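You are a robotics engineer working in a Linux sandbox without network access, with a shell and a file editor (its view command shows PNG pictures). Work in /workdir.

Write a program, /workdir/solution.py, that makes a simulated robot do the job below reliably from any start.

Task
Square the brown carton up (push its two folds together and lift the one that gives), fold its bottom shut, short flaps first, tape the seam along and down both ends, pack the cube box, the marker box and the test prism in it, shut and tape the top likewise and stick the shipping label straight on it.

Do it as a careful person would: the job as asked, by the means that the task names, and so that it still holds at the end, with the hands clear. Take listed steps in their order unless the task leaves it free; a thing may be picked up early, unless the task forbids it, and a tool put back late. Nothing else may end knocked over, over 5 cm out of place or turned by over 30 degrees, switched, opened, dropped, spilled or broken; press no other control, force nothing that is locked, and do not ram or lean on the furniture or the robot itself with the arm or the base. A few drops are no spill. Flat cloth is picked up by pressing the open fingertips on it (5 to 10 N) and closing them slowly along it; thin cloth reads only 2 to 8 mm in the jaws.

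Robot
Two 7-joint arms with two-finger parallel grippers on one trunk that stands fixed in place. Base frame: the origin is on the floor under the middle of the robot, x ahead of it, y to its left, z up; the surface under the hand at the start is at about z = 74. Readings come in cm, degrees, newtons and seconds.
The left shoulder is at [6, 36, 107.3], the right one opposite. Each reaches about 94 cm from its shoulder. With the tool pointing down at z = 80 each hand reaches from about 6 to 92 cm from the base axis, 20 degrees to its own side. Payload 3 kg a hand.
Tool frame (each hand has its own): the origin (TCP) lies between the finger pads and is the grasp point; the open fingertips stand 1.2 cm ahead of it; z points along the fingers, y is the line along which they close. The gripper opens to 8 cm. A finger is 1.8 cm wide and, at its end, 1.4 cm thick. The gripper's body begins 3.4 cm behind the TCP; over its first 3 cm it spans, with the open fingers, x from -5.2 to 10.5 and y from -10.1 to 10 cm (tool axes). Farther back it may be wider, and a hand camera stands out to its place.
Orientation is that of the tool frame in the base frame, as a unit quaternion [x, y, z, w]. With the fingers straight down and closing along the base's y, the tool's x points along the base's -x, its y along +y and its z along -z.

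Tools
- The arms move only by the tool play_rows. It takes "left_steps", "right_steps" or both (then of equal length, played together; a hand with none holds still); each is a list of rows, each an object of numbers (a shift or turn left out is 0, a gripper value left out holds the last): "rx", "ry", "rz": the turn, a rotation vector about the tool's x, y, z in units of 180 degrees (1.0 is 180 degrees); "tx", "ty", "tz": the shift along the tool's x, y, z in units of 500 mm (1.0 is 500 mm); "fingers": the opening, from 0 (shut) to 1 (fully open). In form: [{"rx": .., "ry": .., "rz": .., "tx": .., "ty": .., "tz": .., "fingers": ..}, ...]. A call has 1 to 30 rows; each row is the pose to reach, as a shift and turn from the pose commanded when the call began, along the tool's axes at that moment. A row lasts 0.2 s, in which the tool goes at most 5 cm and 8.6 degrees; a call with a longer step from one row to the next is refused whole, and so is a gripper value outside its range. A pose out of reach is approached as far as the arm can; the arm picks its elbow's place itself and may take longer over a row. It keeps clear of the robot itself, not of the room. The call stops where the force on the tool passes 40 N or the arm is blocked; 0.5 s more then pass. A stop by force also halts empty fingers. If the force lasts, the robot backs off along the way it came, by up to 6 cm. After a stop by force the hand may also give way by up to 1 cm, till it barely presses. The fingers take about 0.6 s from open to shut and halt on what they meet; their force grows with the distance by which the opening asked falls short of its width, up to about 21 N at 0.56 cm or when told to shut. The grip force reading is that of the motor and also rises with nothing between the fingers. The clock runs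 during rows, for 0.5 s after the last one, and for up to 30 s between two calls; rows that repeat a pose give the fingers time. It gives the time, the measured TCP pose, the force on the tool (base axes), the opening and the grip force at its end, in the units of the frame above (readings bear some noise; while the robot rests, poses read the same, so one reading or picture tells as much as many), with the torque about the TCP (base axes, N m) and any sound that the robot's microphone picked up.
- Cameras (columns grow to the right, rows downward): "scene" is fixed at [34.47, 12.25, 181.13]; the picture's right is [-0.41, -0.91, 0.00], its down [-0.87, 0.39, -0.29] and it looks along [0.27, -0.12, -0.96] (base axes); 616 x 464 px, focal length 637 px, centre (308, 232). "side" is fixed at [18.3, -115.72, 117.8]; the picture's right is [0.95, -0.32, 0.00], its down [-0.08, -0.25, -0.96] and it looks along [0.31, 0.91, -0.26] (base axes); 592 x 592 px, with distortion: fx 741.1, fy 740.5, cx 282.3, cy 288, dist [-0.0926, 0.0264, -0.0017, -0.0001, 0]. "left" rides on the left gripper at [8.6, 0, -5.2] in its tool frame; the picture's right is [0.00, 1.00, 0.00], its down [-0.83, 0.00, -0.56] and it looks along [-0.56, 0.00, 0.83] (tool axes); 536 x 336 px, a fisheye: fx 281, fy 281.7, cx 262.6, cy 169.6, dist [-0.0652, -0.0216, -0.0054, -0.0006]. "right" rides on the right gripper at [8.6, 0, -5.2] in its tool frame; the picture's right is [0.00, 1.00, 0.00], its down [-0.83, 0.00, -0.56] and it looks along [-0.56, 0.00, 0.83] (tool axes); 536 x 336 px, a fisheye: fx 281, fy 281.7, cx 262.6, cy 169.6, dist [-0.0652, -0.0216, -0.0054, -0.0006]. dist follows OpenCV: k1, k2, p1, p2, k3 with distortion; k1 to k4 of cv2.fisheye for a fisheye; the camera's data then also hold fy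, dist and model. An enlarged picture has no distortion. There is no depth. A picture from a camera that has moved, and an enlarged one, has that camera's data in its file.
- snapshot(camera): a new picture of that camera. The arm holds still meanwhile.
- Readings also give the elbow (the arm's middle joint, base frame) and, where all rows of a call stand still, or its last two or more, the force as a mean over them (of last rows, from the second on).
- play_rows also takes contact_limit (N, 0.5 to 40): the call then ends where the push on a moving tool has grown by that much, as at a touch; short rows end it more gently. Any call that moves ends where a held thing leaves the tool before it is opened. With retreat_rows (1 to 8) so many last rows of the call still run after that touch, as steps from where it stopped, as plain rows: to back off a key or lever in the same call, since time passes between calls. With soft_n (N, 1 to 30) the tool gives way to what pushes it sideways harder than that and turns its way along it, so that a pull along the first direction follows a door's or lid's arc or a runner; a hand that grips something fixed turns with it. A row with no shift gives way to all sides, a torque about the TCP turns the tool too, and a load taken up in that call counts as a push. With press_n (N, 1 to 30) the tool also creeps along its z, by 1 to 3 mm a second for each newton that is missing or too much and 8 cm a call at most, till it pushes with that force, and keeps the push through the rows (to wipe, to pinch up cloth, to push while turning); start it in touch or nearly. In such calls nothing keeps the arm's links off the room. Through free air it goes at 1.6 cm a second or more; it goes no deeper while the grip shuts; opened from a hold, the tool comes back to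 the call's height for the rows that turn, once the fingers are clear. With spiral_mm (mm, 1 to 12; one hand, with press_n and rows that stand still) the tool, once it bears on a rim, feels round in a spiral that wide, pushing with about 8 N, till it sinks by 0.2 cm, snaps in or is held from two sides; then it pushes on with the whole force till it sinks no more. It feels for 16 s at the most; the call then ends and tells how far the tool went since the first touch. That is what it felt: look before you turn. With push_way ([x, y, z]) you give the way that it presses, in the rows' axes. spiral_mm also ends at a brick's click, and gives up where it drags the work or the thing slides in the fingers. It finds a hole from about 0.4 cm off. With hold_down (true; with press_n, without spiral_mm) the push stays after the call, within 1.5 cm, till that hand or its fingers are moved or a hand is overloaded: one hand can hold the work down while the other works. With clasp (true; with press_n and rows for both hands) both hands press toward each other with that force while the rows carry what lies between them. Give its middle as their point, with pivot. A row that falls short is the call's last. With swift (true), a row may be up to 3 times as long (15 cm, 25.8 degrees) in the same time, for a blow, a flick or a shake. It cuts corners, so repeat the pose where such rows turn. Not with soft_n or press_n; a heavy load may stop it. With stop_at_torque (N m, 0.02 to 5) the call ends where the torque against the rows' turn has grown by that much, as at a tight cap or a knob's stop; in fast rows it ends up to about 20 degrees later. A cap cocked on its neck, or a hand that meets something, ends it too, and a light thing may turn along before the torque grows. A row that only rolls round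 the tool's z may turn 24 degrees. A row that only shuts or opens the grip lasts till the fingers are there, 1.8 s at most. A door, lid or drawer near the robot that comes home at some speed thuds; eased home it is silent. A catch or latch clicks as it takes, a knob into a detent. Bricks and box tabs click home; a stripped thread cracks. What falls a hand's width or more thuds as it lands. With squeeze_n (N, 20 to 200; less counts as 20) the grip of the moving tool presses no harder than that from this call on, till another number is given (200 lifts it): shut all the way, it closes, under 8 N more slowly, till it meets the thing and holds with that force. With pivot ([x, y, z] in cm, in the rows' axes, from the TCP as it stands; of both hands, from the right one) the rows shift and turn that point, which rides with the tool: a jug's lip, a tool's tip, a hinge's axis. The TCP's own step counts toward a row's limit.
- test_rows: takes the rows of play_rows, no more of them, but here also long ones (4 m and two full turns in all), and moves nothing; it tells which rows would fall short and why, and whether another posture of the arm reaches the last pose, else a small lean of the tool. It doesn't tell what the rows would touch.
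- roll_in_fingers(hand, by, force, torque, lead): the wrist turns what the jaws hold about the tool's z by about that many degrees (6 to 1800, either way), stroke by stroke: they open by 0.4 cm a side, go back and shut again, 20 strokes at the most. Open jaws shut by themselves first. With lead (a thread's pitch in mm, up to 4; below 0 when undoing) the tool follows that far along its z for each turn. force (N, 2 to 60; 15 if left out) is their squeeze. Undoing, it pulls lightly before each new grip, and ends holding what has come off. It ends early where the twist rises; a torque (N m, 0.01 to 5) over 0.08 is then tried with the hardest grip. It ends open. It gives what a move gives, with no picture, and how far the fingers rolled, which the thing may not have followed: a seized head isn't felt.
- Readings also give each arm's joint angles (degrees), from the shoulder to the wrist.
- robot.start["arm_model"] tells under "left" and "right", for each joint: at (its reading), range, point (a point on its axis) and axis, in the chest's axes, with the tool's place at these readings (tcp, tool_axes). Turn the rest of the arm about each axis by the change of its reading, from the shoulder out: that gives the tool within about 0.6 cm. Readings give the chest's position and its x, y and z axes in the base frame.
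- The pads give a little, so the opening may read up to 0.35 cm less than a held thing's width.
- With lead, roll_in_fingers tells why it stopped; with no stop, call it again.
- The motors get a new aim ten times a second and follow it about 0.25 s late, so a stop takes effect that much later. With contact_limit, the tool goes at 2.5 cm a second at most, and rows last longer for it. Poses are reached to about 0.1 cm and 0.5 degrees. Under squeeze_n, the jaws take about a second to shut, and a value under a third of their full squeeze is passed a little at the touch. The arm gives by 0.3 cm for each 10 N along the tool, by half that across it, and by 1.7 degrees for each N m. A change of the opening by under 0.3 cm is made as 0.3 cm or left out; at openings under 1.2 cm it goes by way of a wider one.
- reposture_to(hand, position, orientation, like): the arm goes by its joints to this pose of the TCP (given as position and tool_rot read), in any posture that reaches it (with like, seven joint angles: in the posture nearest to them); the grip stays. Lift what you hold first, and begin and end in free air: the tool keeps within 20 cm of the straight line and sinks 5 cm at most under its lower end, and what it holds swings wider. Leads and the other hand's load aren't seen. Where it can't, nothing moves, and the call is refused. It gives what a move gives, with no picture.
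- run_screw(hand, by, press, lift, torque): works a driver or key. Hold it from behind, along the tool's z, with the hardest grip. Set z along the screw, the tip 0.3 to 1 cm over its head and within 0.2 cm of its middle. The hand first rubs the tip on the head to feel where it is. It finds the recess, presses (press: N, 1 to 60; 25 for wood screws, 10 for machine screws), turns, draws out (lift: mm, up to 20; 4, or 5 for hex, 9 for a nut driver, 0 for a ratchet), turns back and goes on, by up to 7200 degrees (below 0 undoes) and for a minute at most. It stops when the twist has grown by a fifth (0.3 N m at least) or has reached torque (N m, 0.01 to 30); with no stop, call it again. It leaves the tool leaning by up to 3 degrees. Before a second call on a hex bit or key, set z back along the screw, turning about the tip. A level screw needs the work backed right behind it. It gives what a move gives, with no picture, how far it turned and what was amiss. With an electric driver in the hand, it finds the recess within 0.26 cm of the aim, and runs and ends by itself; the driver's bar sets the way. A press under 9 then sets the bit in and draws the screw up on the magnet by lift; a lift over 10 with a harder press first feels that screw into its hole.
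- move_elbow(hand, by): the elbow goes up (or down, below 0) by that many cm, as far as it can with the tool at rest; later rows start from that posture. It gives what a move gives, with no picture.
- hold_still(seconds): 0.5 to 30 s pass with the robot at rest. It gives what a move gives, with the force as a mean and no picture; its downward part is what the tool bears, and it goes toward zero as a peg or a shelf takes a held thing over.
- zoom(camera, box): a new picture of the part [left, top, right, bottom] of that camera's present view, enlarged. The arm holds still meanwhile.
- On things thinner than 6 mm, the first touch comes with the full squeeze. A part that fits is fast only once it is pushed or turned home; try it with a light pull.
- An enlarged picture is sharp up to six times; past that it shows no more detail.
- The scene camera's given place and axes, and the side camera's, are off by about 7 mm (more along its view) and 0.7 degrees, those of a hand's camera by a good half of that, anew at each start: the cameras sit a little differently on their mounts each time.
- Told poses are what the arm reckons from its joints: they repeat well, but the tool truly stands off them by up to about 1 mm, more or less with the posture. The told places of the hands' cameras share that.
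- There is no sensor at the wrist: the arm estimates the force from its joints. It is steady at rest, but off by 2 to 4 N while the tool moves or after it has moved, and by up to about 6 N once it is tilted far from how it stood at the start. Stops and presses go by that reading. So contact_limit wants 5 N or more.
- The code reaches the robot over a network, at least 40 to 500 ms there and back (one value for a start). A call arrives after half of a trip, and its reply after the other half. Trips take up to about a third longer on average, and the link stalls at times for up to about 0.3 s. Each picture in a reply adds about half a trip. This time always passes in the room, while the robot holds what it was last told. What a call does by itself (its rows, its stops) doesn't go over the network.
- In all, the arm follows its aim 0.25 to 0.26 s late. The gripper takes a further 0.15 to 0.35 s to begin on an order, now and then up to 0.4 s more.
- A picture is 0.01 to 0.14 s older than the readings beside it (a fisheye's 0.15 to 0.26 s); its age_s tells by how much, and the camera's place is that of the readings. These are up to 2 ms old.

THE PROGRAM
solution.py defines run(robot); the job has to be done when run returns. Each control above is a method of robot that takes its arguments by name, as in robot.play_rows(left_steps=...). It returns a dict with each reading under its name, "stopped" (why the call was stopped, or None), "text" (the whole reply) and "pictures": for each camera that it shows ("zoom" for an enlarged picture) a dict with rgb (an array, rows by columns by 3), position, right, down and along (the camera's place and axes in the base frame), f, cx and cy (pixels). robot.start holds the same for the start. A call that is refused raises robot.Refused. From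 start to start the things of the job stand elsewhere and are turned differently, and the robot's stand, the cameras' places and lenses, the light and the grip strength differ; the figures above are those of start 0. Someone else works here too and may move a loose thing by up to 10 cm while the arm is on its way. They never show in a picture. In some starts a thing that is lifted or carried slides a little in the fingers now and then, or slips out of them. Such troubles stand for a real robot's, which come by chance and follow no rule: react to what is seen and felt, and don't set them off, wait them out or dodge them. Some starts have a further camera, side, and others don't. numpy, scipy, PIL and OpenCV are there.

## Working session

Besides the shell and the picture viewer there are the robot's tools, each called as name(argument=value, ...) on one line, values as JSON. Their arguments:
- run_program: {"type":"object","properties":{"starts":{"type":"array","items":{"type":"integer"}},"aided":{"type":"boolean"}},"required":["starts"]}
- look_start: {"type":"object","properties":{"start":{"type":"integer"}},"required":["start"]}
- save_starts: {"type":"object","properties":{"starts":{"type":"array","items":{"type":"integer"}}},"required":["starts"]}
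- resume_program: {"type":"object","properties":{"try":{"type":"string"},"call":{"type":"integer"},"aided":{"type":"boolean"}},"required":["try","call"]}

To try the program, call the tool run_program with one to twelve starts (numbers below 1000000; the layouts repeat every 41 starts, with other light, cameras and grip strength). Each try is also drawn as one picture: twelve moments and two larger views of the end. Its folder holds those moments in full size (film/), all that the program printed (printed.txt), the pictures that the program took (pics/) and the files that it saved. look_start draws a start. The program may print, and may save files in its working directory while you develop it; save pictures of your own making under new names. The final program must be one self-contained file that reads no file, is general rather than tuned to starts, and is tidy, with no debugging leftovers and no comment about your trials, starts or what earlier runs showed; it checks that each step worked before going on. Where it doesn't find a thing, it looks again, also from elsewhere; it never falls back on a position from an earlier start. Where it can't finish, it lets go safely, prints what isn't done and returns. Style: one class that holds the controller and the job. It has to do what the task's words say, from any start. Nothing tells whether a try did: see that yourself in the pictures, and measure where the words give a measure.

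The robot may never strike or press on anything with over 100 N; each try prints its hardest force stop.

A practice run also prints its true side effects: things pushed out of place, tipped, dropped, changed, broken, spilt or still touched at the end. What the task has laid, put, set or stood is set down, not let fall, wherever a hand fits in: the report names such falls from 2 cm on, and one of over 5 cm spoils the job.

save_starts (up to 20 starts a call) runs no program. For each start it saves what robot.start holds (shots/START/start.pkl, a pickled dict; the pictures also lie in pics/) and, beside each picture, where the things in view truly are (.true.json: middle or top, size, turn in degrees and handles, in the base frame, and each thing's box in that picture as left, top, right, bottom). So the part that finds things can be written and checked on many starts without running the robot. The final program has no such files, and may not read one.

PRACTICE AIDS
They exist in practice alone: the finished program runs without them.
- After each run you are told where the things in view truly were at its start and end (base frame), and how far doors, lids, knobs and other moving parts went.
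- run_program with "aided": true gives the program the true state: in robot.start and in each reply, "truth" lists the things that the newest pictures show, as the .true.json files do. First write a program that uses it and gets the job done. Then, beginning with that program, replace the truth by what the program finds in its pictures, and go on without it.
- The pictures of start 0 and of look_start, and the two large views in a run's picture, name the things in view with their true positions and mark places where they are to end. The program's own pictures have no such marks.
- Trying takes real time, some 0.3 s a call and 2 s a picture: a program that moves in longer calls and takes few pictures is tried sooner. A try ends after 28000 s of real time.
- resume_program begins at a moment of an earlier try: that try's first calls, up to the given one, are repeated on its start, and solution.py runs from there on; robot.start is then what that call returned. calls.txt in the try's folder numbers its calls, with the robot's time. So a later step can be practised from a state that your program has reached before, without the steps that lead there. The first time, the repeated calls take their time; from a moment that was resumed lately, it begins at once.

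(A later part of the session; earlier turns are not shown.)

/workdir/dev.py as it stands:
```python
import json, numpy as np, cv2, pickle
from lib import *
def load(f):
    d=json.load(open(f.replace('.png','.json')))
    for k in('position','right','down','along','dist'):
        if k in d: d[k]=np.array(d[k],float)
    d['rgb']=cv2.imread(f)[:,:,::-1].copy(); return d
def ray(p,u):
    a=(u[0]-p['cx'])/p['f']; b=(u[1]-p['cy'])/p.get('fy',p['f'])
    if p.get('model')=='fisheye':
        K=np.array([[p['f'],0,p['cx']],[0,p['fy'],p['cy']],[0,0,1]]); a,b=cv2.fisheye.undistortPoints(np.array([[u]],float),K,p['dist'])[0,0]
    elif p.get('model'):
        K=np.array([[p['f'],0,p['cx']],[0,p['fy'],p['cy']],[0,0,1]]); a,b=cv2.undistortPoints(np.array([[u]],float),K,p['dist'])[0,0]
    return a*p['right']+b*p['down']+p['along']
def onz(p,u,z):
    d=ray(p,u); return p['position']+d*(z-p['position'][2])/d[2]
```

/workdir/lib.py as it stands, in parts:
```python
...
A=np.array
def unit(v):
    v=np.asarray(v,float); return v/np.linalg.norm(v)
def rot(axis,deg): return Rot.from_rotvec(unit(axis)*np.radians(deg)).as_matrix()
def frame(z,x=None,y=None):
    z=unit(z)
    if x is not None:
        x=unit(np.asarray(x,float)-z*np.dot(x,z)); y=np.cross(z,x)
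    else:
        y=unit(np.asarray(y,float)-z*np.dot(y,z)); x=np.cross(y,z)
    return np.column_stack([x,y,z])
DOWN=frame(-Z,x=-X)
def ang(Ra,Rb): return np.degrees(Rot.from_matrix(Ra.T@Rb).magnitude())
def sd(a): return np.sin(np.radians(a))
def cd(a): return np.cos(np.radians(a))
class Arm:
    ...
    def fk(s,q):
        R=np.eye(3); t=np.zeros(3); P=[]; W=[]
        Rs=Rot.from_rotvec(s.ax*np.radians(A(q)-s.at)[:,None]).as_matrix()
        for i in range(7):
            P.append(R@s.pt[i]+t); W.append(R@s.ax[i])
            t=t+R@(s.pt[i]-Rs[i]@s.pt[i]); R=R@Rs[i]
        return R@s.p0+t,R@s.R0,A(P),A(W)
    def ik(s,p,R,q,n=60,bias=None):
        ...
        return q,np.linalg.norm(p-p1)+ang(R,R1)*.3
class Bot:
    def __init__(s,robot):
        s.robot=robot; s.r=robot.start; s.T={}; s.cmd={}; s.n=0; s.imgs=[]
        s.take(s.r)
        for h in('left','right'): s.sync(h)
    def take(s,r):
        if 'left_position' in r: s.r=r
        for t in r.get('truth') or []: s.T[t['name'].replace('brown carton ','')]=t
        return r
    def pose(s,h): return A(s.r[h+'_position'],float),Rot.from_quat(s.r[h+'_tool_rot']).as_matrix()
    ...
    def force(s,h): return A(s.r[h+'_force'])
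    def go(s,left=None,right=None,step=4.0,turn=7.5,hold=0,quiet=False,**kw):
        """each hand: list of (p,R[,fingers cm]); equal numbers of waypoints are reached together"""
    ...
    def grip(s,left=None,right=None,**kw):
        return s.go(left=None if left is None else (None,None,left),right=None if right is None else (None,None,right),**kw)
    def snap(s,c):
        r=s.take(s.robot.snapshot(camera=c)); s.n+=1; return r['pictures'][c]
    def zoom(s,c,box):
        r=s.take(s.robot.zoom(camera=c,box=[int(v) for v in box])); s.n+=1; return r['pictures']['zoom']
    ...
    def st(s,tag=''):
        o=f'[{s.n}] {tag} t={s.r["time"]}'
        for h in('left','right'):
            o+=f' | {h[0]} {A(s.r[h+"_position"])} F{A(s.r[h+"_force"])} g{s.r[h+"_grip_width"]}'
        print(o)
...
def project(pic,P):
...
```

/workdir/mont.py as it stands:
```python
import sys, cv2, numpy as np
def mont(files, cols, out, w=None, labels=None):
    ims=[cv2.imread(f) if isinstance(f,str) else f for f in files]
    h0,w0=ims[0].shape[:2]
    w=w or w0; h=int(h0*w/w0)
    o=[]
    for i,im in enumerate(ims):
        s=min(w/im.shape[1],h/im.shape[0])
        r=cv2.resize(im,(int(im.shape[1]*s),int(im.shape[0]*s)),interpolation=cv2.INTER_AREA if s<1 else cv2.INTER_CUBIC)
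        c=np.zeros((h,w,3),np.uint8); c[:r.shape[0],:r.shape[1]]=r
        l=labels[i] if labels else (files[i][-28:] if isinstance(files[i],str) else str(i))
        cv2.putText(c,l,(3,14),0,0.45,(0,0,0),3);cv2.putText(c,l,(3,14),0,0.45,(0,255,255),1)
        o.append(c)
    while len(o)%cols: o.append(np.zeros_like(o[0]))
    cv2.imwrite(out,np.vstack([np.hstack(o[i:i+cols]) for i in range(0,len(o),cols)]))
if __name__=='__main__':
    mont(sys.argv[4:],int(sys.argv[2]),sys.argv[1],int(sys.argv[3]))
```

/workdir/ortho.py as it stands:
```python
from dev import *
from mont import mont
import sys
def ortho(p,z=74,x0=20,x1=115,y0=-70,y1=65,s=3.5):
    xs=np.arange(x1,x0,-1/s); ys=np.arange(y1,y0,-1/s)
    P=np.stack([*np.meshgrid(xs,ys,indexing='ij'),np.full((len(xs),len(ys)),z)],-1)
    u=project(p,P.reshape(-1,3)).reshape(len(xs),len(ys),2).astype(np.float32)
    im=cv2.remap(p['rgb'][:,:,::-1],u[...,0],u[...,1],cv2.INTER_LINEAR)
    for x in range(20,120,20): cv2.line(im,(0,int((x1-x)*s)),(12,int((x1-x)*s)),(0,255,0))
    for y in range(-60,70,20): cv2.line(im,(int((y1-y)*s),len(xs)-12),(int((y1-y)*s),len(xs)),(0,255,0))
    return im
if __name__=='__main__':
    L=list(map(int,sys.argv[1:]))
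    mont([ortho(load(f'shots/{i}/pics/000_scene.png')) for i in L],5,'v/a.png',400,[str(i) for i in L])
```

resume_program(try="010_start20", call=29, aided=true)

```text
start 20: the program ran to its end; ended at 54 s after 14 calls; force stops 5, the hardest at 56 N; side effects: parcel back is still touched; picture: runs/011_start20/film.png
truly, at the start (base frame, cm): brown carton middle [57.5, -2.0, 74.2], turned -90.0 degrees; cube box middle [44.6, 19.2, 75.5], turned -30.0 degrees; brown carton inside top [53.0, -2.0, 82.3], turned -90.0 degrees; marker box middle [59.1, 21.9, 75.7], turned -94.0 degrees; test prism middle [58.5, 38.2, 75.8], turned -10.0 degrees; shipping label middle [73.0, 25.0, 81.5], turned -90.0 degrees; brown carton back wall middle [57.5, -18.0, 75.1], turned to 178.0 degrees (shut 90.0, open 0.0); brown carton right wall middle [57.5, -21.0, 74.5], turned to 2.0 degrees (shut 90.0, open 0.0); brown carton back bottom flap middle [48.4, -18.0, 75.1], turned to 0.0 degrees (shut 90.0, open 0.0); brown carton right bottom flap middle [48.8, -21.0, 74.5], turned to -0.0 degrees (shut 90.0, open 0.0); brown carton back top flap middle [66.6, -18.0, 75.1], turned to 0.0 degrees (shut 90.0, open 0.0); brown carton right top flap middle [66.3, -21.0, 74.5], turned to -0.0 degrees (shut 90.0, open 0.0); brown carton front bottom flap middle [48.4, -2.0, 74.2], turned to 0.0 degrees (shut 90.0, open 0.0); brown carton left wall middle [57.5, 1.0, 74.8], turned to 2.0 degrees (shut 90.0, open 0.0); brown carton left bottom flap middle [48.8, 1.0, 74.8], turned to 0.0 degrees (shut 90.0, open 0.0); brown carton front top flap middle [66.6, -2.0, 74.2], turned to 0.0 degrees (shut 90.0, open 0.0)
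truly, at the end (base frame, cm): brown carton middle [58.1, 8.8, 74.2], turned -91.0 degrees; cube box middle [43.9, 22.7, 75.5], turned -1.0 degrees; brown carton inside top [53.7, 8.9, 82.4], turned -91.0 degrees; marker box middle [59.2, 24.5, 75.7], turned -91.0 degrees; shipping label middle [73.1, 25.3, 81.5], turned -91.0 degrees; brown carton right wall middle [57.9, -7.1, 80.8], turned to 54.1 degrees (shut 90.0, open 0.0); brown carton back wall middle [58.0, -0.6, 87.6], turned to 125.9 degrees (shut 90.0, open 0.0); brown carton right top flap middle [66.6, -7.2, 80.8], turned to -0.0 degrees (shut 90.0, open 0.0); brown carton right bottom flap middle [49.2, -6.9, 80.8], turned to -0.0 degrees (shut 90.0, open 0.0); brown carton back top flap middle [67.1, -0.7, 87.6], turned to 0.0 degrees (shut 90.0, open 0.0); brown carton back bottom flap middle [48.8, -0.4, 87.6], turned to 0.0 degrees (shut 90.0, open 0.0); brown carton left wall middle [58.2, 15.3, 81.0], turned to 54.1 degrees (shut 90.0, open 0.0); brown carton left bottom flap middle [49.5, 15.3, 80.9], turned to 1.1 degrees (shut 90.0, open 0.0); brown carton left top flap middle [66.9, 14.9, 80.8], turned to 3.8 degrees (shut 90.0, open 0.0); label feeder middle [75.7, 25.2, 77.7], turned -91.0 degrees; brown carton front top flap middle [67.3, 8.6, 74.2], turned to -0.2 degrees (shut 90.0, open 0.0)
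truly, parts that move: brown carton back wall turns from 90 (shut) to 0 (open) degrees: 178 at the start, 103 to 178 on the way, 125.9 at the end; brown carton right wall turns from 90 (shut) to 0 (open) degrees: 2 at the start, 2 to 77 on the way, 54.1 at the end; brown carton back bottom flap turns from 90 (shut) to 0 (open) degrees: 0 at the start, 0 to 0 on the way, 0 at the end; brown carton right bottom flap turns from 90 (shut) to 0 (open) degrees: -0 at the start, -0 to -0 on the way, -0 at the end; brown carton back top flap turns from 90 (shut) to 0 (open) degrees: 0 at the start, 0 to 0 on the way, 0 at the end; brown carton right top flap turns from 90 (shut) to 0 (open) degrees: -0 at the start, -0 to -0 on the way, -0 at the end; brown carton front bottom flap turns from 90 (shut) to 0 (open) degrees: 0 at the start, 0 to 0.1 on the way, 0.1 at the end; brown carton left wall turns from 90 (shut) to 0 (open) degrees: 2 at the start, 2 to 77 on the way, 54.1 at the end
   ! 2 stopped in row 7 (right hand): the force on the tool passed its limit at 42 N (the readings are from after the stop); the commanded pose is now the measured one []
[2] seat t=38.8 | l [57.66 10.54 75.76] F[-0.7  2.   1.9] g5.02 | r [ 57.96 -21.73  87.78] F[ 1.  -3.6  1.9] g5.02
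     C [57.8, -1.8, 74.2] -90.0 0 walls [60.7, 119.3, 60.7] bot LRFB [0.0, -0.0, 0.1, 0.0] top [0.0, -0.0, None, 0.0]
[3] 82 t=41.8 | l [57.84 12.5  76.25] F[-3.  19.5 10. ] g5.02 | r [ 57.89 -17.26  87.66] F[ -0.1 -17.6  15.5] g5.02
     C [57.8, -1.4, 74.2] -90.0 0 walls [77.0, 103.0, 77.0] bot LRFB [0.0, -0.0, 0.1, 0.0] top [0.0, -0.0, 0.1, 0.0]
[4] left away t=44.8 | l [57.62 32.45 90.69] F[ 1.5 -0.5 -1.5] g5.02 | r [ 57.72 -16.75  86.96] F[ 0.4 -0.6  2.5] g5.02
     C [57.9, 6.3, 74.2] -89.0 0 walls [47.0, 133.0, 47.0] bot LRFB [1.1, -0.0, 0.1, 0.0] top [0.0, -0.0, 0.1, 0.0]
   ! 6 stopped in row 11 (right hand): the force on the tool passed its limit at 40 N (the readings are from after the stop); the commanded pose is now the measured one []
[6] th100 t=48.0 | l [57.62 32.42 90.7 ] F[ 0.6 -0.6 -0.3] g5.02 | r [ 57.89 -13.45  88.11] F[ 0.3 -3.8  3.7] g4.98
     C [58.1, 8.4, 74.2] -90.0 0 walls [51.5, 128.5, 51.5] bot LRFB [1.1, -0.0, 0.1, 0.0] top [3.5, -0.0, 0.1, 0.0]
   ! 8 stopped in row 4 (right hand): the force on the tool passed its limit at 46 N (the readings are from after the stop); the commanded pose is now the measured one []
[8] th120 t=49.3 | l [57.61 32.48 90.72] F[ 0.  -1.4 -0.6] g5.02 | r [ 58.03 -13.46  88.06] F[ 0.3 -4.8  4.9] g4.98
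     C [58.1, 8.4, 74.2] -90.0 0 walls [51.2, 128.8, 51.2] bot LRFB [1.1, -0.0, 0.1, 0.0] top [3.6, -0.0, 0.1, 0.0]
   ! 10 stopped in row 3 (right hand): the force on the tool passed its limit at 51 N (the readings are from after the stop); the commanded pose is now the measured one []
[10] th140 t=50.5 | l [57.59 32.49 90.74] F[ 0.5 -0.8  0.3] g5.02 | r [ 58.08 -13.08  88.13] F[-0.7 -3.3  3.5] g4.98
     C [58.1, 8.7, 74.2] -91.0 0 walls [51.6, 128.4, 51.6] bot LRFB [1.1, -0.0, 0.1, 0.0] top [3.5, -0.0, 0.1, 0.0]
   ! 12 stopped in row 3 (right hand): the force on the tool passed its limit at 56 N (the readings are from after the stop); the commanded pose is now the measured one []
    released C [58.1, 8.8, 74.2] -91.0 0 walls [54.1, 125.9, 54.1] bot LRFB [1.1, -0.0, 0.1, 0.0] top [3.8, -0.0, 0.1, 0.0]
```

```bash
cd /workdir && cat > e1.py <<'E'
def run(robot):
    b=Bot(robot); cam=robot.start['pictures']['side']; p=A([42,-52,112.])
    d=unit((p-cam['position'])*[1,1,0])
    for x,f in((np.cross(d,-Z)*1,8),(-d,0),(-d,4)):
        R=frame(-Z,x=x if x[0]<0 else -x if abs(x@d)<.5 else x)
        b.go(right=(p,R,f),hold=5); b.st(); print(b.r['right_position'],b.r['right_tool_rot'])
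        u=project(cam,p+Z*8)[0]; b.zoom('side',[u[0]-150,u[1]-170,u[0]+150,u[1]+130])
        u=project(cam,p+Z*2)[0]; b.zoom('side',[u[0]-60,u[1]-60,u[0]+60,u[1]+60])
E
./mk e1.py
```

```text
(no output)
```

run_program(starts=[0])

```text
start 0: the program crashed; ended at 4 s after 2 calls; force stops 0; side effects: none; picture: runs/012_start0/film.png
truly, at the start (base frame, cm): brown carton middle [59.2, -11.2, 74.2], turned -86.0 degrees; cube box middle [45.8, 42.3, 75.5], turned -3.0 degrees; brown carton inside top [54.8, -11.6, 82.3], turned -86.0 degrees; marker box middle [51.3, 20.2, 75.7], turned 110.0 degrees; test prism middle [58.3, 35.9, 75.8], turned 150.0 degrees; shipping label middle [71.8, 23.9, 81.5], turned -61.0 degrees; brown carton left bottom flap middle [50.3, -8.9, 74.8], turned to 0.0 degrees (shut 90.0, open 0.0); brown carton front bottom flap middle [50.1, -11.9, 74.2], turned to 0.0 degrees (shut 90.0, open 0.0); brown carton left wall middle [59.0, -8.2, 74.8], turned to 2.0 degrees (shut 90.0, open 0.0); brown carton back bottom flap middle [51.3, -27.9, 75.1], turned to 0.0 degrees (shut 90.0, open 0.0); brown carton back wall middle [60.4, -27.2, 75.1], turned to 178.0 degrees (shut 90.0, open 0.0); brown carton right bottom flap middle [51.9, -30.8, 74.5], turned to -0.0 degrees (shut 90.0, open 0.0); brown carton right wall middle [60.7, -30.2, 74.5], turned to 2.0 degrees (shut 90.0, open 0.0); brown carton left top flap middle [67.7, -7.6, 74.8], turned to 0.0 degrees (shut 90.0, open 0.0); brown carton front top flap middle [68.3, -10.5, 74.2], turned to 0.0 degrees (shut 90.0, open 0.0); brown carton back top flap middle [69.5, -26.5, 75.1], turned to 0.0 degrees (shut 90.0, open 0.0)
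truly, at the end (base frame, cm): brown carton middle [59.2, -11.2, 74.2], turned -86.0 degrees; cube box middle [45.8, 42.3, 75.5], turned -3.0 degrees; brown carton inside top [54.8, -11.6, 82.3], turned -86.0 degrees; marker box middle [51.3, 20.2, 75.7], turned 110.0 degrees; test prism middle [58.3, 35.9, 75.8], turned 150.0 degrees; shipping label middle [71.8, 23.9, 81.5], turned -61.0 degrees; label feeder middle [74.1, 25.1, 77.7], turned -61.0 degrees; red tape gun middle [57.9, -45.0, 76.9], turned 9.0 degrees; brown carton right bottom flap middle [51.9, -30.8, 74.5], turned to -0.0 degrees (shut 90.0, open 0.0)
truly, parts that move: brown carton left bottom flap turns from 90 (shut) to 0 (open) degrees: 0 at the start, 0 to 0 on the way, 0 at the end; brown carton front bottom flap turns from 90 (shut) to 0 (open) degrees: 0 at the start, 0 to 0 on the way, 0 at the end; brown carton left wall turns from 90 (shut) to 0 (open) degrees: 2 at the start, 2 to 2 on the way, 2 at the end; brown carton back bottom flap turns from 90 (shut) to 0 (open) degrees: 0 at the start, 0 to 0 on the way, 0 at the end; brown carton back wall turns from 90 (shut) to 0 (open) degrees: 178 at the start, 178 to 178 on the way, 178 at the end; brown carton right bottom flap turns from 90 (shut) to 0 (open) degrees: -0 at the start, -0 to -0 on the way, -0 at the end; brown carton right wall turns from 90 (shut) to 0 (open) degrees: 2 at the start, 2 to 2 on the way, 2 at the end; brown carton left top flap turns from 90 (shut) to 0 (open) degrees: 0 at the start, 0 to 0 on the way, 0 at the end
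[1]  t=3.6 | l [ 56.52  37.6  107.23] F[0.6 1.1 0.4] g8.0 | r [ 41.98 -52.05 111.99] F[0.9 0.5 0.5] g8.0
[41.98, -52.05, 111.99] [0.176, 0.984, 0.002, -0.001]
Traceback (most recent call last):
  File "solution.py", line 139, in run
    u=project(cam,p+Z*8)[0]; b.zoom('side',[u[0]-150,u[1]-170,u[0]+150,u[1]+130])
                             ~~~~~~^^^^^^^^^^^^^^^^^^^^^^^^^^^^^^^^^^^^^^^^^^^^^^
  File "solution.py", line 102, in zoom
    r=s.take(s.robot.zoom(camera=c,box=[int(v) for v in box])); s.n+=1; return r['pictures']['zoom']
             ~~~~~~~~~~~~^^^^^^^^^^^^^^^^^^^^^^^^^^^^^^^^^^^^
Refused: -107 is not a number from 0 to 592
```

```bash
cd /workdir && sed -i 's/p=A(\[42,-52,112.\])/p=A([40,-48,95.])/' e1.py && sed -i 's/box=\[int(v) for v in box\]/box=[max(0,int(v)) for v in box]/' lib.py && ./mk e1.py
```

```text
(no output)
```

run_program(starts=[0], aided=true)

```text
start 0: the program ran to its end; ended at 12 s after 9 calls; force stops 0; side effects: none; picture: runs/013_start0/film.png
truly, at the start (base frame, cm): brown carton middle [59.2, -11.2, 74.2], turned -86.0 degrees; cube box middle [45.8, 42.3, 75.5], turned -3.0 degrees; brown carton inside top [54.8, -11.6, 82.3], turned -86.0 degrees; marker box middle [51.3, 20.2, 75.7], turned 110.0 degrees; test prism middle [58.3, 35.9, 75.8], turned 150.0 degrees; shipping label middle [71.8, 23.9, 81.5], turned -61.0 degrees; brown carton left bottom flap middle [50.3, -8.9, 74.8], turned to 0.0 degrees (shut 90.0, open 0.0); brown carton front bottom flap middle [50.1, -11.9, 74.2], turned to 0.0 degrees (shut 90.0, open 0.0); brown carton left wall middle [59.0, -8.2, 74.8], turned to 2.0 degrees (shut 90.0, open 0.0); brown carton back bottom flap middle [51.3, -27.9, 75.1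], turned to 0.0 degrees (shut 90.0, open 0.0); brown carton back wall middle [60.4, -27.2, 75.1], turned to 178.0 degrees (shut 90.0, open 0.0); brown carton right bottom flap middle [51.9, -30.8, 74.5], turned to -0.0 degrees (shut 90.0, open 0.0); brown carton right wall middle [60.7, -30.2, 74.5], turned to 2.0 degrees (shut 90.0, open 0.0); brown carton left top flap middle [67.7, -7.6, 74.8], turned to 0.0 degrees (shut 90.0, open 0.0); brown carton front top flap middle [68.3, -10.5, 74.2], turned to 0.0 degrees (shut 90.0, open 0.0); brown carton back top flap middle [69.5, -26.5, 75.1], turned to 0.0 degrees (shut 90.0, open 0.0)
truly, at the end (base frame, cm): brown carton middle [59.2, -11.2, 74.2], turned -86.0 degrees; cube box middle [45.8, 42.3, 75.5], turned -3.0 degrees; brown carton inside top [54.8, -11.6, 82.3], turned -86.0 degrees; marker box middle [51.3, 20.2, 75.7], turned 110.0 degrees; test prism middle [58.3, 35.9, 75.8], turned 150.0 degrees; shipping label middle [71.8, 23.9, 81.5], turned -61.0 degrees; red tape gun middle [57.9, -45.0, 76.9], turned 9.0 degrees; brown carton right bottom flap middle [51.9, -30.8, 74.5], turned to -0.0 degrees (shut 90.0, open 0.0); brown carton back bottom flap middle [51.3, -27.9, 75.1], turned to 0.0 degrees (shut 90.0, open 0.0); brown carton right wall middle [60.7, -30.2, 74.5], turned to 2.0 degrees (shut 90.0, open 0.0); brown carton back wall middle [60.4, -27.2, 75.1], turned to 178.0 degrees (shut 90.0, open 0.0); label feeder middle [74.1, 25.1, 77.7], turned -61.0 degrees; brown carton back top flap middle [69.5, -26.5, 75.1], turned to 0.0 degrees (shut 90.0, open 0.0); brown carton front bottom flap middle [50.1, -11.9, 74.2], turned to 0.0 degrees (shut 90.0, open 0.0)
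truly, parts that move: brown carton left bottom flap turns from 90 (shut) to 0 (open) degrees: 0 at the start, 0 to 0 on the way, 0 at the end; brown carton front bottom flap turns from 90 (shut) to 0 (open) degrees: 0 at the start, 0 to 0 on the way, 0 at the end; brown carton left wall turns from 90 (shut) to 0 (open) degrees: 2 at the start, 2 to 2 on the way, 2 at the end; brown carton back bottom flap turns from 90 (shut) to 0 (open) degrees: 0 at the start, 0 to 0 on the way, 0 at the end; brown carton back wall turns from 90 (shut) to 0 (open) degrees: 178 at the start, 178 to 178 on the way, 178 at the end; brown carton right bottom flap turns from 90 (shut) to 0 (open) degrees: -0 at the start, -0 to -0 on the way, -0 at the end; brown carton right wall turns from 90 (shut) to 0 (open) degrees: 2 at the start, 2 to 2 on the way, 2 at the end; brown carton left top flap turns from 90 (shut) to 0 (open) degrees: 0 at the start, 0 to 0 on the way, 0 at the end
[1]  t=3.4 | l [ 56.54  37.6  107.23] F[0.4 0.9 0.4] g8.0 | r [ 40.01 -48.08  95.02] F[0.3 0.4 0.9] g8.0
[40.01, -48.08, 95.02] [0.154, 0.988, -0.001, -0.001]
[4]  t=8.2 | l [ 56.53  37.61 107.23] F[0.6 1.6 0.2] g8.0 | r [ 40.01 -48.06  94.99] F[-0.3 -0.6  0.4] g0.0
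[40.01, -48.06, 94.99] [-0.59, 0.807, -0.001, -0.001]
[7]  t=11.1 | l [ 56.53  37.61 107.23] F[0.6 1.7 0.3] g8.0 | r [ 40.01 -48.06  94.99] F[-0.3 -0.5  0.4] g4.01
[40.01, -48.06, 94.99] [-0.59, 0.807, -0.001, -0.001]
```

```bash
cd /workdir && python3 - <<'E'
from dev import *
from mont import mont
import glob
F=sorted(glob.glob('runs/013_start0/pics/*zoom.png'))
ims=[]
for f,q,ax,rng in((F[0],[0.154,0.988,0,0],0,(-16,16,-30,2,2)),(F[2],[-0.59,0.807,0,0],1,(-16,16,-30,2,2)),(F[1],[0.154,0.988,0,0],0,(-7,7,-8,2,1)),(F[5],[-0.59,0.807,0,0],1,(-7,7,-8,2,1))):
    p=load(f); R=Rot.from_quat(q).as_matrix(); o=A([40,-48.06,95.])
    im=cv2.resize(p['rgb'][:,:,::-1],None,fx=1.4,fy=1.4,interpolation=cv2.INTER_CUBIC)
    e=R[:,ax]
    for a in range(rng[0],rng[1]+1,rng[4]):
        for z in range(rng[2],rng[3]+1,rng[4]):
            u=(project(p,o+a*e+z*R[:,2])[0]+.5)*1.4
            cv2.circle(im,tuple(int(v) for v in u),2,(0,0,255) if a and z else (0,255,0),-1)
            if z==rng[3]: cv2.putText(im,str(a),(int(u[0])-8,int(u[1])+16),0,.45,(255,0,0),1)
            if a==0: cv2.putText(im,str(z),(int(u[0])+4,int(u[1])+4),0,.45,(255,0,0),1)
    ims.append(im)
mont(ims,2,'v/a.png')
E
```

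```text
(no output)
```

View /workdir/v/a.png

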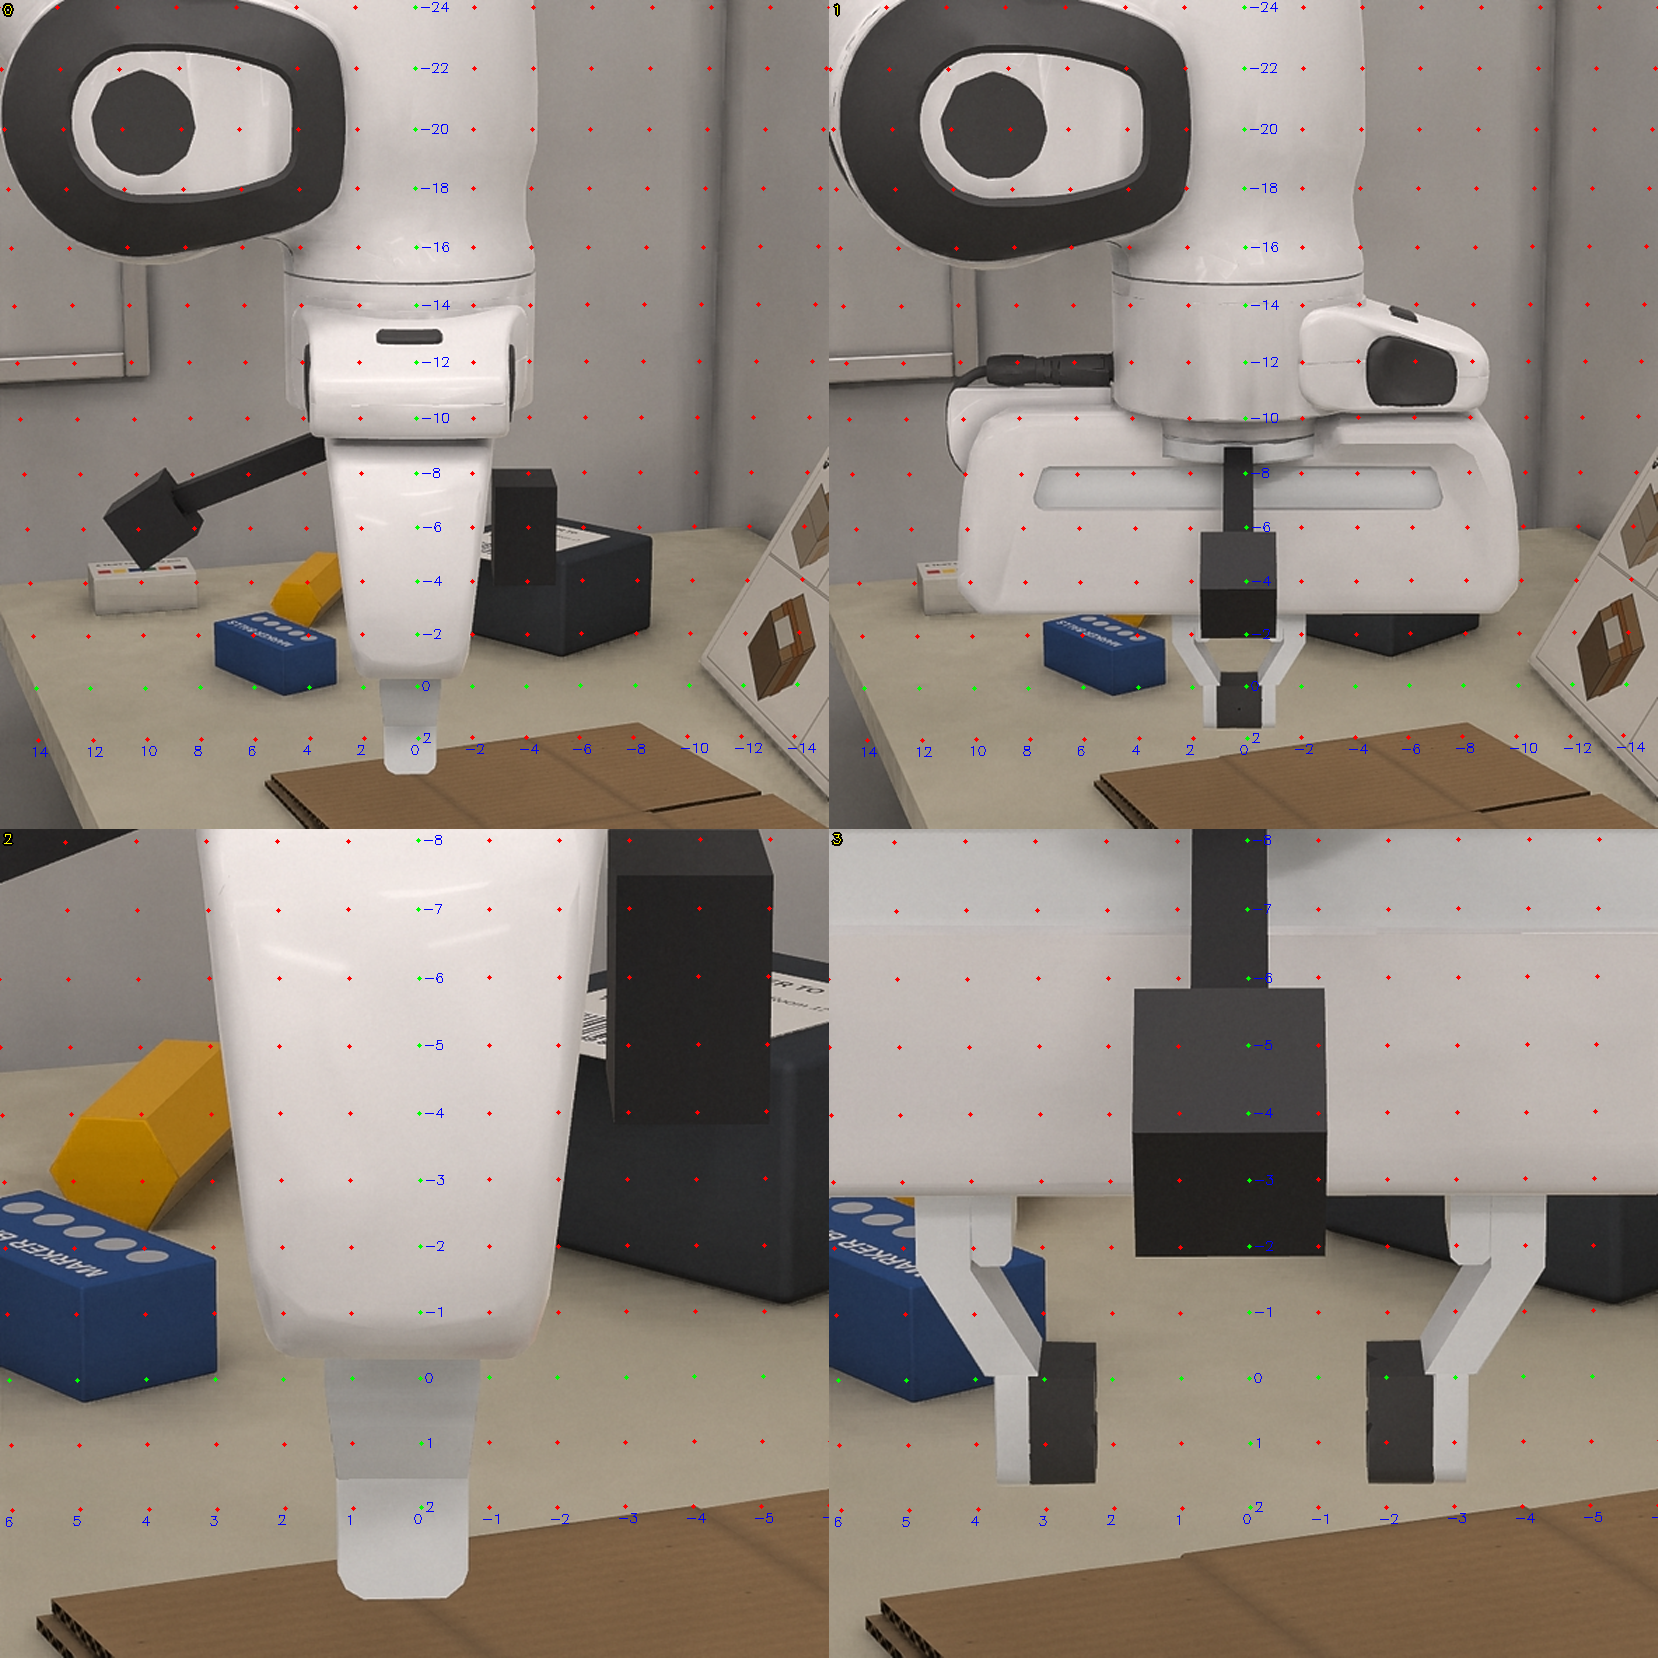

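```bash
cd /workdir && python3 - <<'E'
import pickle,json
d=pickle.load(open('shots/0/start.pkl','rb'))
s=open('lib.py').read()
s=s.replace("class Bot:","MODEL="+repr(d['arm_model'])+"""
ARM={h:Arm(MODEL[h],A([0,0,107.3])) for h in MODEL}
def interp(a,b,step=4.,turn=7.5):
    k=max(1,int(np.ceil(max(np.linalg.norm(A(b[0])-a[0])/step,ang(a[1],b[1])/turn)-1e-6))); rv=Rot.from_matrix(a[1].T@b[1]).as_rotvec()
    return [(A(a[0])+(A(b[0])-a[0])*j/k,a[1]@Rot.from_rotvec(rv*j/k).as_matrix()) for j in range(1,k+1)]
def follow(h,q,path,verbose=True):
    arm=ARM[h]; cur=arm.fk(q)[:2]; worst=0; marg=999
    for w in path:
        for p,R in interp(cur,w,3,6):
            q,e=arm.ik(p,R,q,n=12); worst=max(worst,e); marg=min(marg,(q-arm.lim[:,0]).min(),(arm.lim[:,1]-q).min())
        cur=(A(w[0],float),w[1])
        if verbose: P=arm.fk(q)[2]; print(h,np.round(q).astype(int),'err %.1f marg %.0f'%(worst,marg),'elbow',P[3].round(),'wrist',P[4].round())
    return q,worst,marg
class Bot:""",1)
open('lib.py','w').write(s)
E
python3 - <<'E'
from lib import *
q=A([15.8,-1.7,5.5,125.6,0.2,56.1,21.1])
W=lambda psi: rot(Y,-psi)@frame(Y,x=Z)
follow('right',q,[([56,-46,90],DOWN),([56,-46,77],DOWN),([56,-46,100],DOWN),([56,-35,100],rot(X,90)@DOWN),([60,-20,98],W(0)),([60,-20,93],W(0)),([45,-20,90],W(45)),([40,-20,85],W(70))])
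print()
follow('right',q,[([56,-46,90],DOWN),([56,-46,77],DOWN),([56,-46,100],DOWN),([60,-20,98],W(0)),([60,-20,93],W(0)),([45,-20,90],W(45)),([40,-20,85],W(70))])
E
```

```text
right [ -1   9 -10 135   3  36 -13] err 0.0 marg 37 elbow [ 19. -38. 137.] wrist [ 47. -44. 111.]
right [ -4  28  -6 133   9  19 -18] err 0.0 marg 37 elbow [ 28. -38. 131.] wrist [ 48. -43.  98.]
right [  0  -1 -12 131   0  50 -11] err 0.0 marg 37 elbow [ 13. -38. 139.] wrist [ 47. -44. 121.]
right [-13  23 -12 121  73 107 -57] err 0.0 marg 37 elbow [ 25. -42. 133.] wrist [ 51. -56. 107.]
right [ -1  25  -5 121  87  95  34] err 0.0 marg 37 elbow [ 27. -37. 132.] wrist [ 55. -41. 105.]
right [ -1  32  -5 118  87  95  30] err 0.0 marg 37 elbow [ 30. -37. 130.] wrist [ 56. -41. 101.]
right [ -1  22  -6 143  84  94 -31] err 0.0 marg 31 elbow [ 25. -37. 134.] wrist [ 43. -41.  99.]
right [ -2  28  -6 147  83  93 -65] err 0.0 marg 27 elbow [ 28. -38. 131.] wrist [ 39. -41.  94.]

right [ -1   9 -10 135   3  36 -13] err 0.0 marg 37 elbow [ 19. -38. 137.] wrist [ 47. -44. 111.]
right [ -4  28  -6 133   9  19 -18] err 0.0 marg 37 elbow [ 28. -38. 131.] wrist [ 48. -43.  98.]
right [  0  -1 -12 131   0  50 -11] err 0.0 marg 37 elbow [ 13. -38. 139.] wrist [ 47. -44. 121.]
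right [ -4  25  -1 121  86  94  34] err 0.0 marg 37 elbow [ 27. -38. 132.] wrist [ 55. -41. 105.]
right [ -4  32  -1 118  86  93  30] err 0.0 marg 37 elbow [ 30. -38. 130.] wrist [ 56. -41. 101.]
right [ -5  22  -2 144  83  93 -31] err 0.0 marg 30 elbow [ 25. -38. 134.] wrist [ 43. -41.  99.]
right [ -6  28  -2 147  82  92 -65] err 0.0 marg 27 elbow [ 28. -39. 131.] wrist [ 39. -41.  94.]
```

```bash
cd /workdir && cat > e3.py <<'E'
ROLLER=A([23.2,-3.6,0]); GRIP=A([5.0,0,0.3]); GT=frame(-Z,x=-X)
def gun(roller,psi,t=-X):
    gx=-Z*cd(psi)-t*sd(psi); gy=-t*cd(psi)+Z*sd(psi); G=np.column_stack([gx,gy,np.cross(gx,gy)])
    return A(roller)+G@(GRIP-ROLLER),G@GT
def gst(b,tag):
    g=b.T.get('red tape gun',{}); p,R=b.pose('right'); G=R@GT.T
    hd=G.T@(A(g['handles'][0])-p)+GRIP; ce=G.T@(A(g['centre'])-p)+GRIP
    print(f'[{b.n}]',tag,'roller',p+G@(ROLLER-GRIP),'F',b.force('right'),'M',b.r['right_torque'],'g',b.r['right_grip_width'],b.r['right_gripper_force'],'hd',hd,'ce',ce)
def run(robot):
    b=Bot(robot); b.go(right=([56,-46,100],DOWN,4.5)); b.snap('right'); b.snap('side'); g=b.T['red tape gun']
    G=rot(Z,g['yaw']); p=A(g['handles'][0])+G@GRIP; R=G@GT
    b.go(right=[(p+Z*6,R),(p,R)],left=([57.5,3,85],DOWN,4),step=2,hold=3); b.grip(right=0); gst(b,'gripped')
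    b.go(right=(p+Z*6,R),step=1,hold=3); b.snap('side'); gst(b,'lifted')
    b.go(right=[(p+Z*20,R),gun([68,-20,81],10)],hold=3); b.snap('side'); gst(b,'upright')
    b.go(left=([57.5,3,76.6],DOWN),step=2); b.go(left=([57.5,3,75.5],DOWN),step=.2,contact_limit=12); b.st()
E
./mk e3.py
```

```text
(no output)
```

run_program(starts=[20], aided=true)

```text
start 20: the program ran to its end; ended at 22 s after 13 calls; force stops 0; side effects: parcel left is still touched; parcel gun is still touched; picture: runs/014_start20/film.png
truly, at the start (base frame, cm): brown carton middle [57.5, -2.0, 74.2], turned -90.0 degrees; cube box middle [44.6, 19.2, 75.5], turned -30.0 degrees; brown carton inside top [53.0, -2.0, 82.3], turned -90.0 degrees; marker box middle [59.1, 21.9, 75.7], turned -94.0 degrees; test prism middle [58.5, 38.2, 75.8], turned -10.0 degrees; shipping label middle [73.0, 25.0, 81.5], turned -90.0 degrees; brown carton back wall middle [57.5, -18.0, 75.1], turned to 178.0 degrees (shut 90.0, open 0.0); brown carton right wall middle [57.5, -21.0, 74.5], turned to 2.0 degrees (shut 90.0, open 0.0); brown carton back bottom flap middle [48.4, -18.0, 75.1], turned to 0.0 degrees (shut 90.0, open 0.0); brown carton right bottom flap middle [48.8, -21.0, 74.5], turned to -0.0 degrees (shut 90.0, open 0.0); brown carton back top flap middle [66.6, -18.0, 75.1], turned to 0.0 degrees (shut 90.0, open 0.0); brown carton right top flap middle [66.3, -21.0, 74.5], turned to -0.0 degrees (shut 90.0, open 0.0); brown carton front bottom flap middle [48.4, -2.0, 74.2], turned to 0.0 degrees (shut 90.0, open 0.0); brown carton left wall middle [57.5, 1.0, 74.8], turned to 2.0 degrees (shut 90.0, open 0.0); brown carton left bottom flap middle [48.8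, 1.0, 74.8], turned to 0.0 degrees (shut 90.0, open 0.0); brown carton front top flap middle [66.6, -2.0, 74.2], turned to 0.0 degrees (shut 90.0, open 0.0)
truly, at the end (base frame, cm): brown carton middle [57.6, -2.0, 74.2], turned -90.0 degrees; cube box middle [44.6, 19.2, 75.5], turned -30.0 degrees; brown carton inside top [53.1, -2.0, 82.3], turned -90.0 degrees; marker box middle [59.1, 21.9, 75.7], turned -94.0 degrees; test prism middle [58.5, 38.2, 75.8], turned -10.0 degrees; shipping label middle [73.0, 25.0, 81.5], turned -90.0 degrees; brown carton left wall middle [57.6, 1.0, 74.8], turned to 2.0 degrees (shut 90.0, open 0.0); red tape gun middle [70.8, -20.0, 95.4], turned 1.0 degrees; brown carton left bottom flap middle [48.8, 1.0, 74.8], turned to 0.0 degrees (shut 90.0, open 0.0); brown carton left top flap middle [66.3, 1.0, 74.8], turned to 0.0 degrees (shut 90.0, open 0.0); brown carton front bottom flap middle [48.4, -2.0, 74.2], turned to 0.0 degrees (shut 90.0, open 0.0); brown carton front top flap middle [66.7, -2.1, 74.2], turned to 0.0 degrees (shut 90.0, open 0.0); brown carton back wall middle [57.5, -18.0, 75.1], turned to 178.0 degrees (shut 90.0, open 0.0); brown carton back bottom flap middle [48.4, -18.0, 75.1], turned to 0.0 degrees (shut 90.0, open 0.0); brown carton back top flap middle [66.7, -18.0, 75.1], turned to 0.0 degrees (shut 90.0, open 0.0); brown carton right wall middle [57.5, -21.1, 74.5], turned to 2.0 degrees (shut 90.0, open 0.0)
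truly, parts that move: brown carton back wall turns from 90 (shut) to 0 (open) degrees: 178 at the start, 178 to 178 on the way, 178 at the end; brown carton right wall turns from 90 (shut) to 0 (open) degrees: 2 at the start, 2 to 2 on the way, 2 at the end; brown carton back bottom flap turns from 90 (shut) to 0 (open) degrees: 0 at the start, 0 to 0 on the way, 0 at the end; brown carton right bottom flap turns from 90 (shut) to 0 (open) degrees: -0 at the start, -0 to -0 on the way, -0 at the end; brown carton back top flap turns from 90 (shut) to 0 (open) degrees: 0 at the start, 0 to 0 on the way, 0 at the end; brown carton right top flap turns from 90 (shut) to 0 (open) degrees: -0 at the start, -0 to -0 on the way, -0 at the end; brown carton front bottom flap turns from 90 (shut) to 0 (open) degrees: 0 at the start, 0 to 0 on the way, 0 at the end; brown carton left wall turns from 90 (shut) to 0 (open) degrees: 2 at the start, 2 to 2 on the way, 2 at the end
[6] gripped roller [ 74.09 -47.35  76.91] F [ 0.2 -0.3  3.6] M [0.15, 0.2, 0.02] g 2.2 38.8 hd [ 0.04  0.05 -0.01] ce [ 9.43  1.71 -0.01]
[8] lifted roller [ 74.07 -47.35  82.95] F [ 0.2 -0.3 -3.9] M [0.1, 0.32, -0.23] g 2.2 39.6 hd [ 0.06  0.05 -0.04] ce [ 9.45  1.71 -0.03]
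[11] upright roller [ 67.97 -20.02  80.97] F [-0.3 -3.2 -4.9] M [0.01, 0.03, -0.11] g 2.2 38.7 hd [ 0.14 -0.02  0.03] ce [9.48 1.69 0.05]
   ! 13 stopped in row 7 (left hand): the force on the tool changed by as much as was asked; the commanded pose now lies on the row's line, as far along as the tool got []
[13]  t=22.1 | l [57.53  2.93 76.25] F[0.3 1.1 0.6] g3.99 | r [ 68.36 -20.34  99.52] F[-0.9 -2.7 -4.5] g2.2
```

```bash
cd /workdir && sed -n '1,/^def run/p' e3.py | head -n -1 > g3.py && cat > e4.py <<'E'
def run(robot):
    b=Bot(robot); b.go(left=(b.cmd['left'][0]-Z*.5,None),step=.2,hold=2); b.snap('side'); b.st()
    b.go(right=gun([68,-20,77.2],10),step=2,hold=3); gst(b,'above')
    for z in(76.6,76.3,76.0,75.7):
        b.go(right=gun([68,-20,z],10),step=.2,hold=3); gst(b,'z%.1f'%z)
    for x in(67,66,64,61,57):
        b.go(right=gun([x,-20,75.7],10),step=.5,hold=3); gst(b,'x%d'%x)
    b.snap('side'); pic=b.robot.snapshot(camera='side')['pictures']['side']; u=project(pic,[62,-20,80])[0]
    b.zoom('side',[u[0]-90,u[1]-90,u[0]+90,u[1]+90]); b.snap('right')
    print([k for k in b.T])
E
./mk g3.py e4.py
```

```text
(no output)
```

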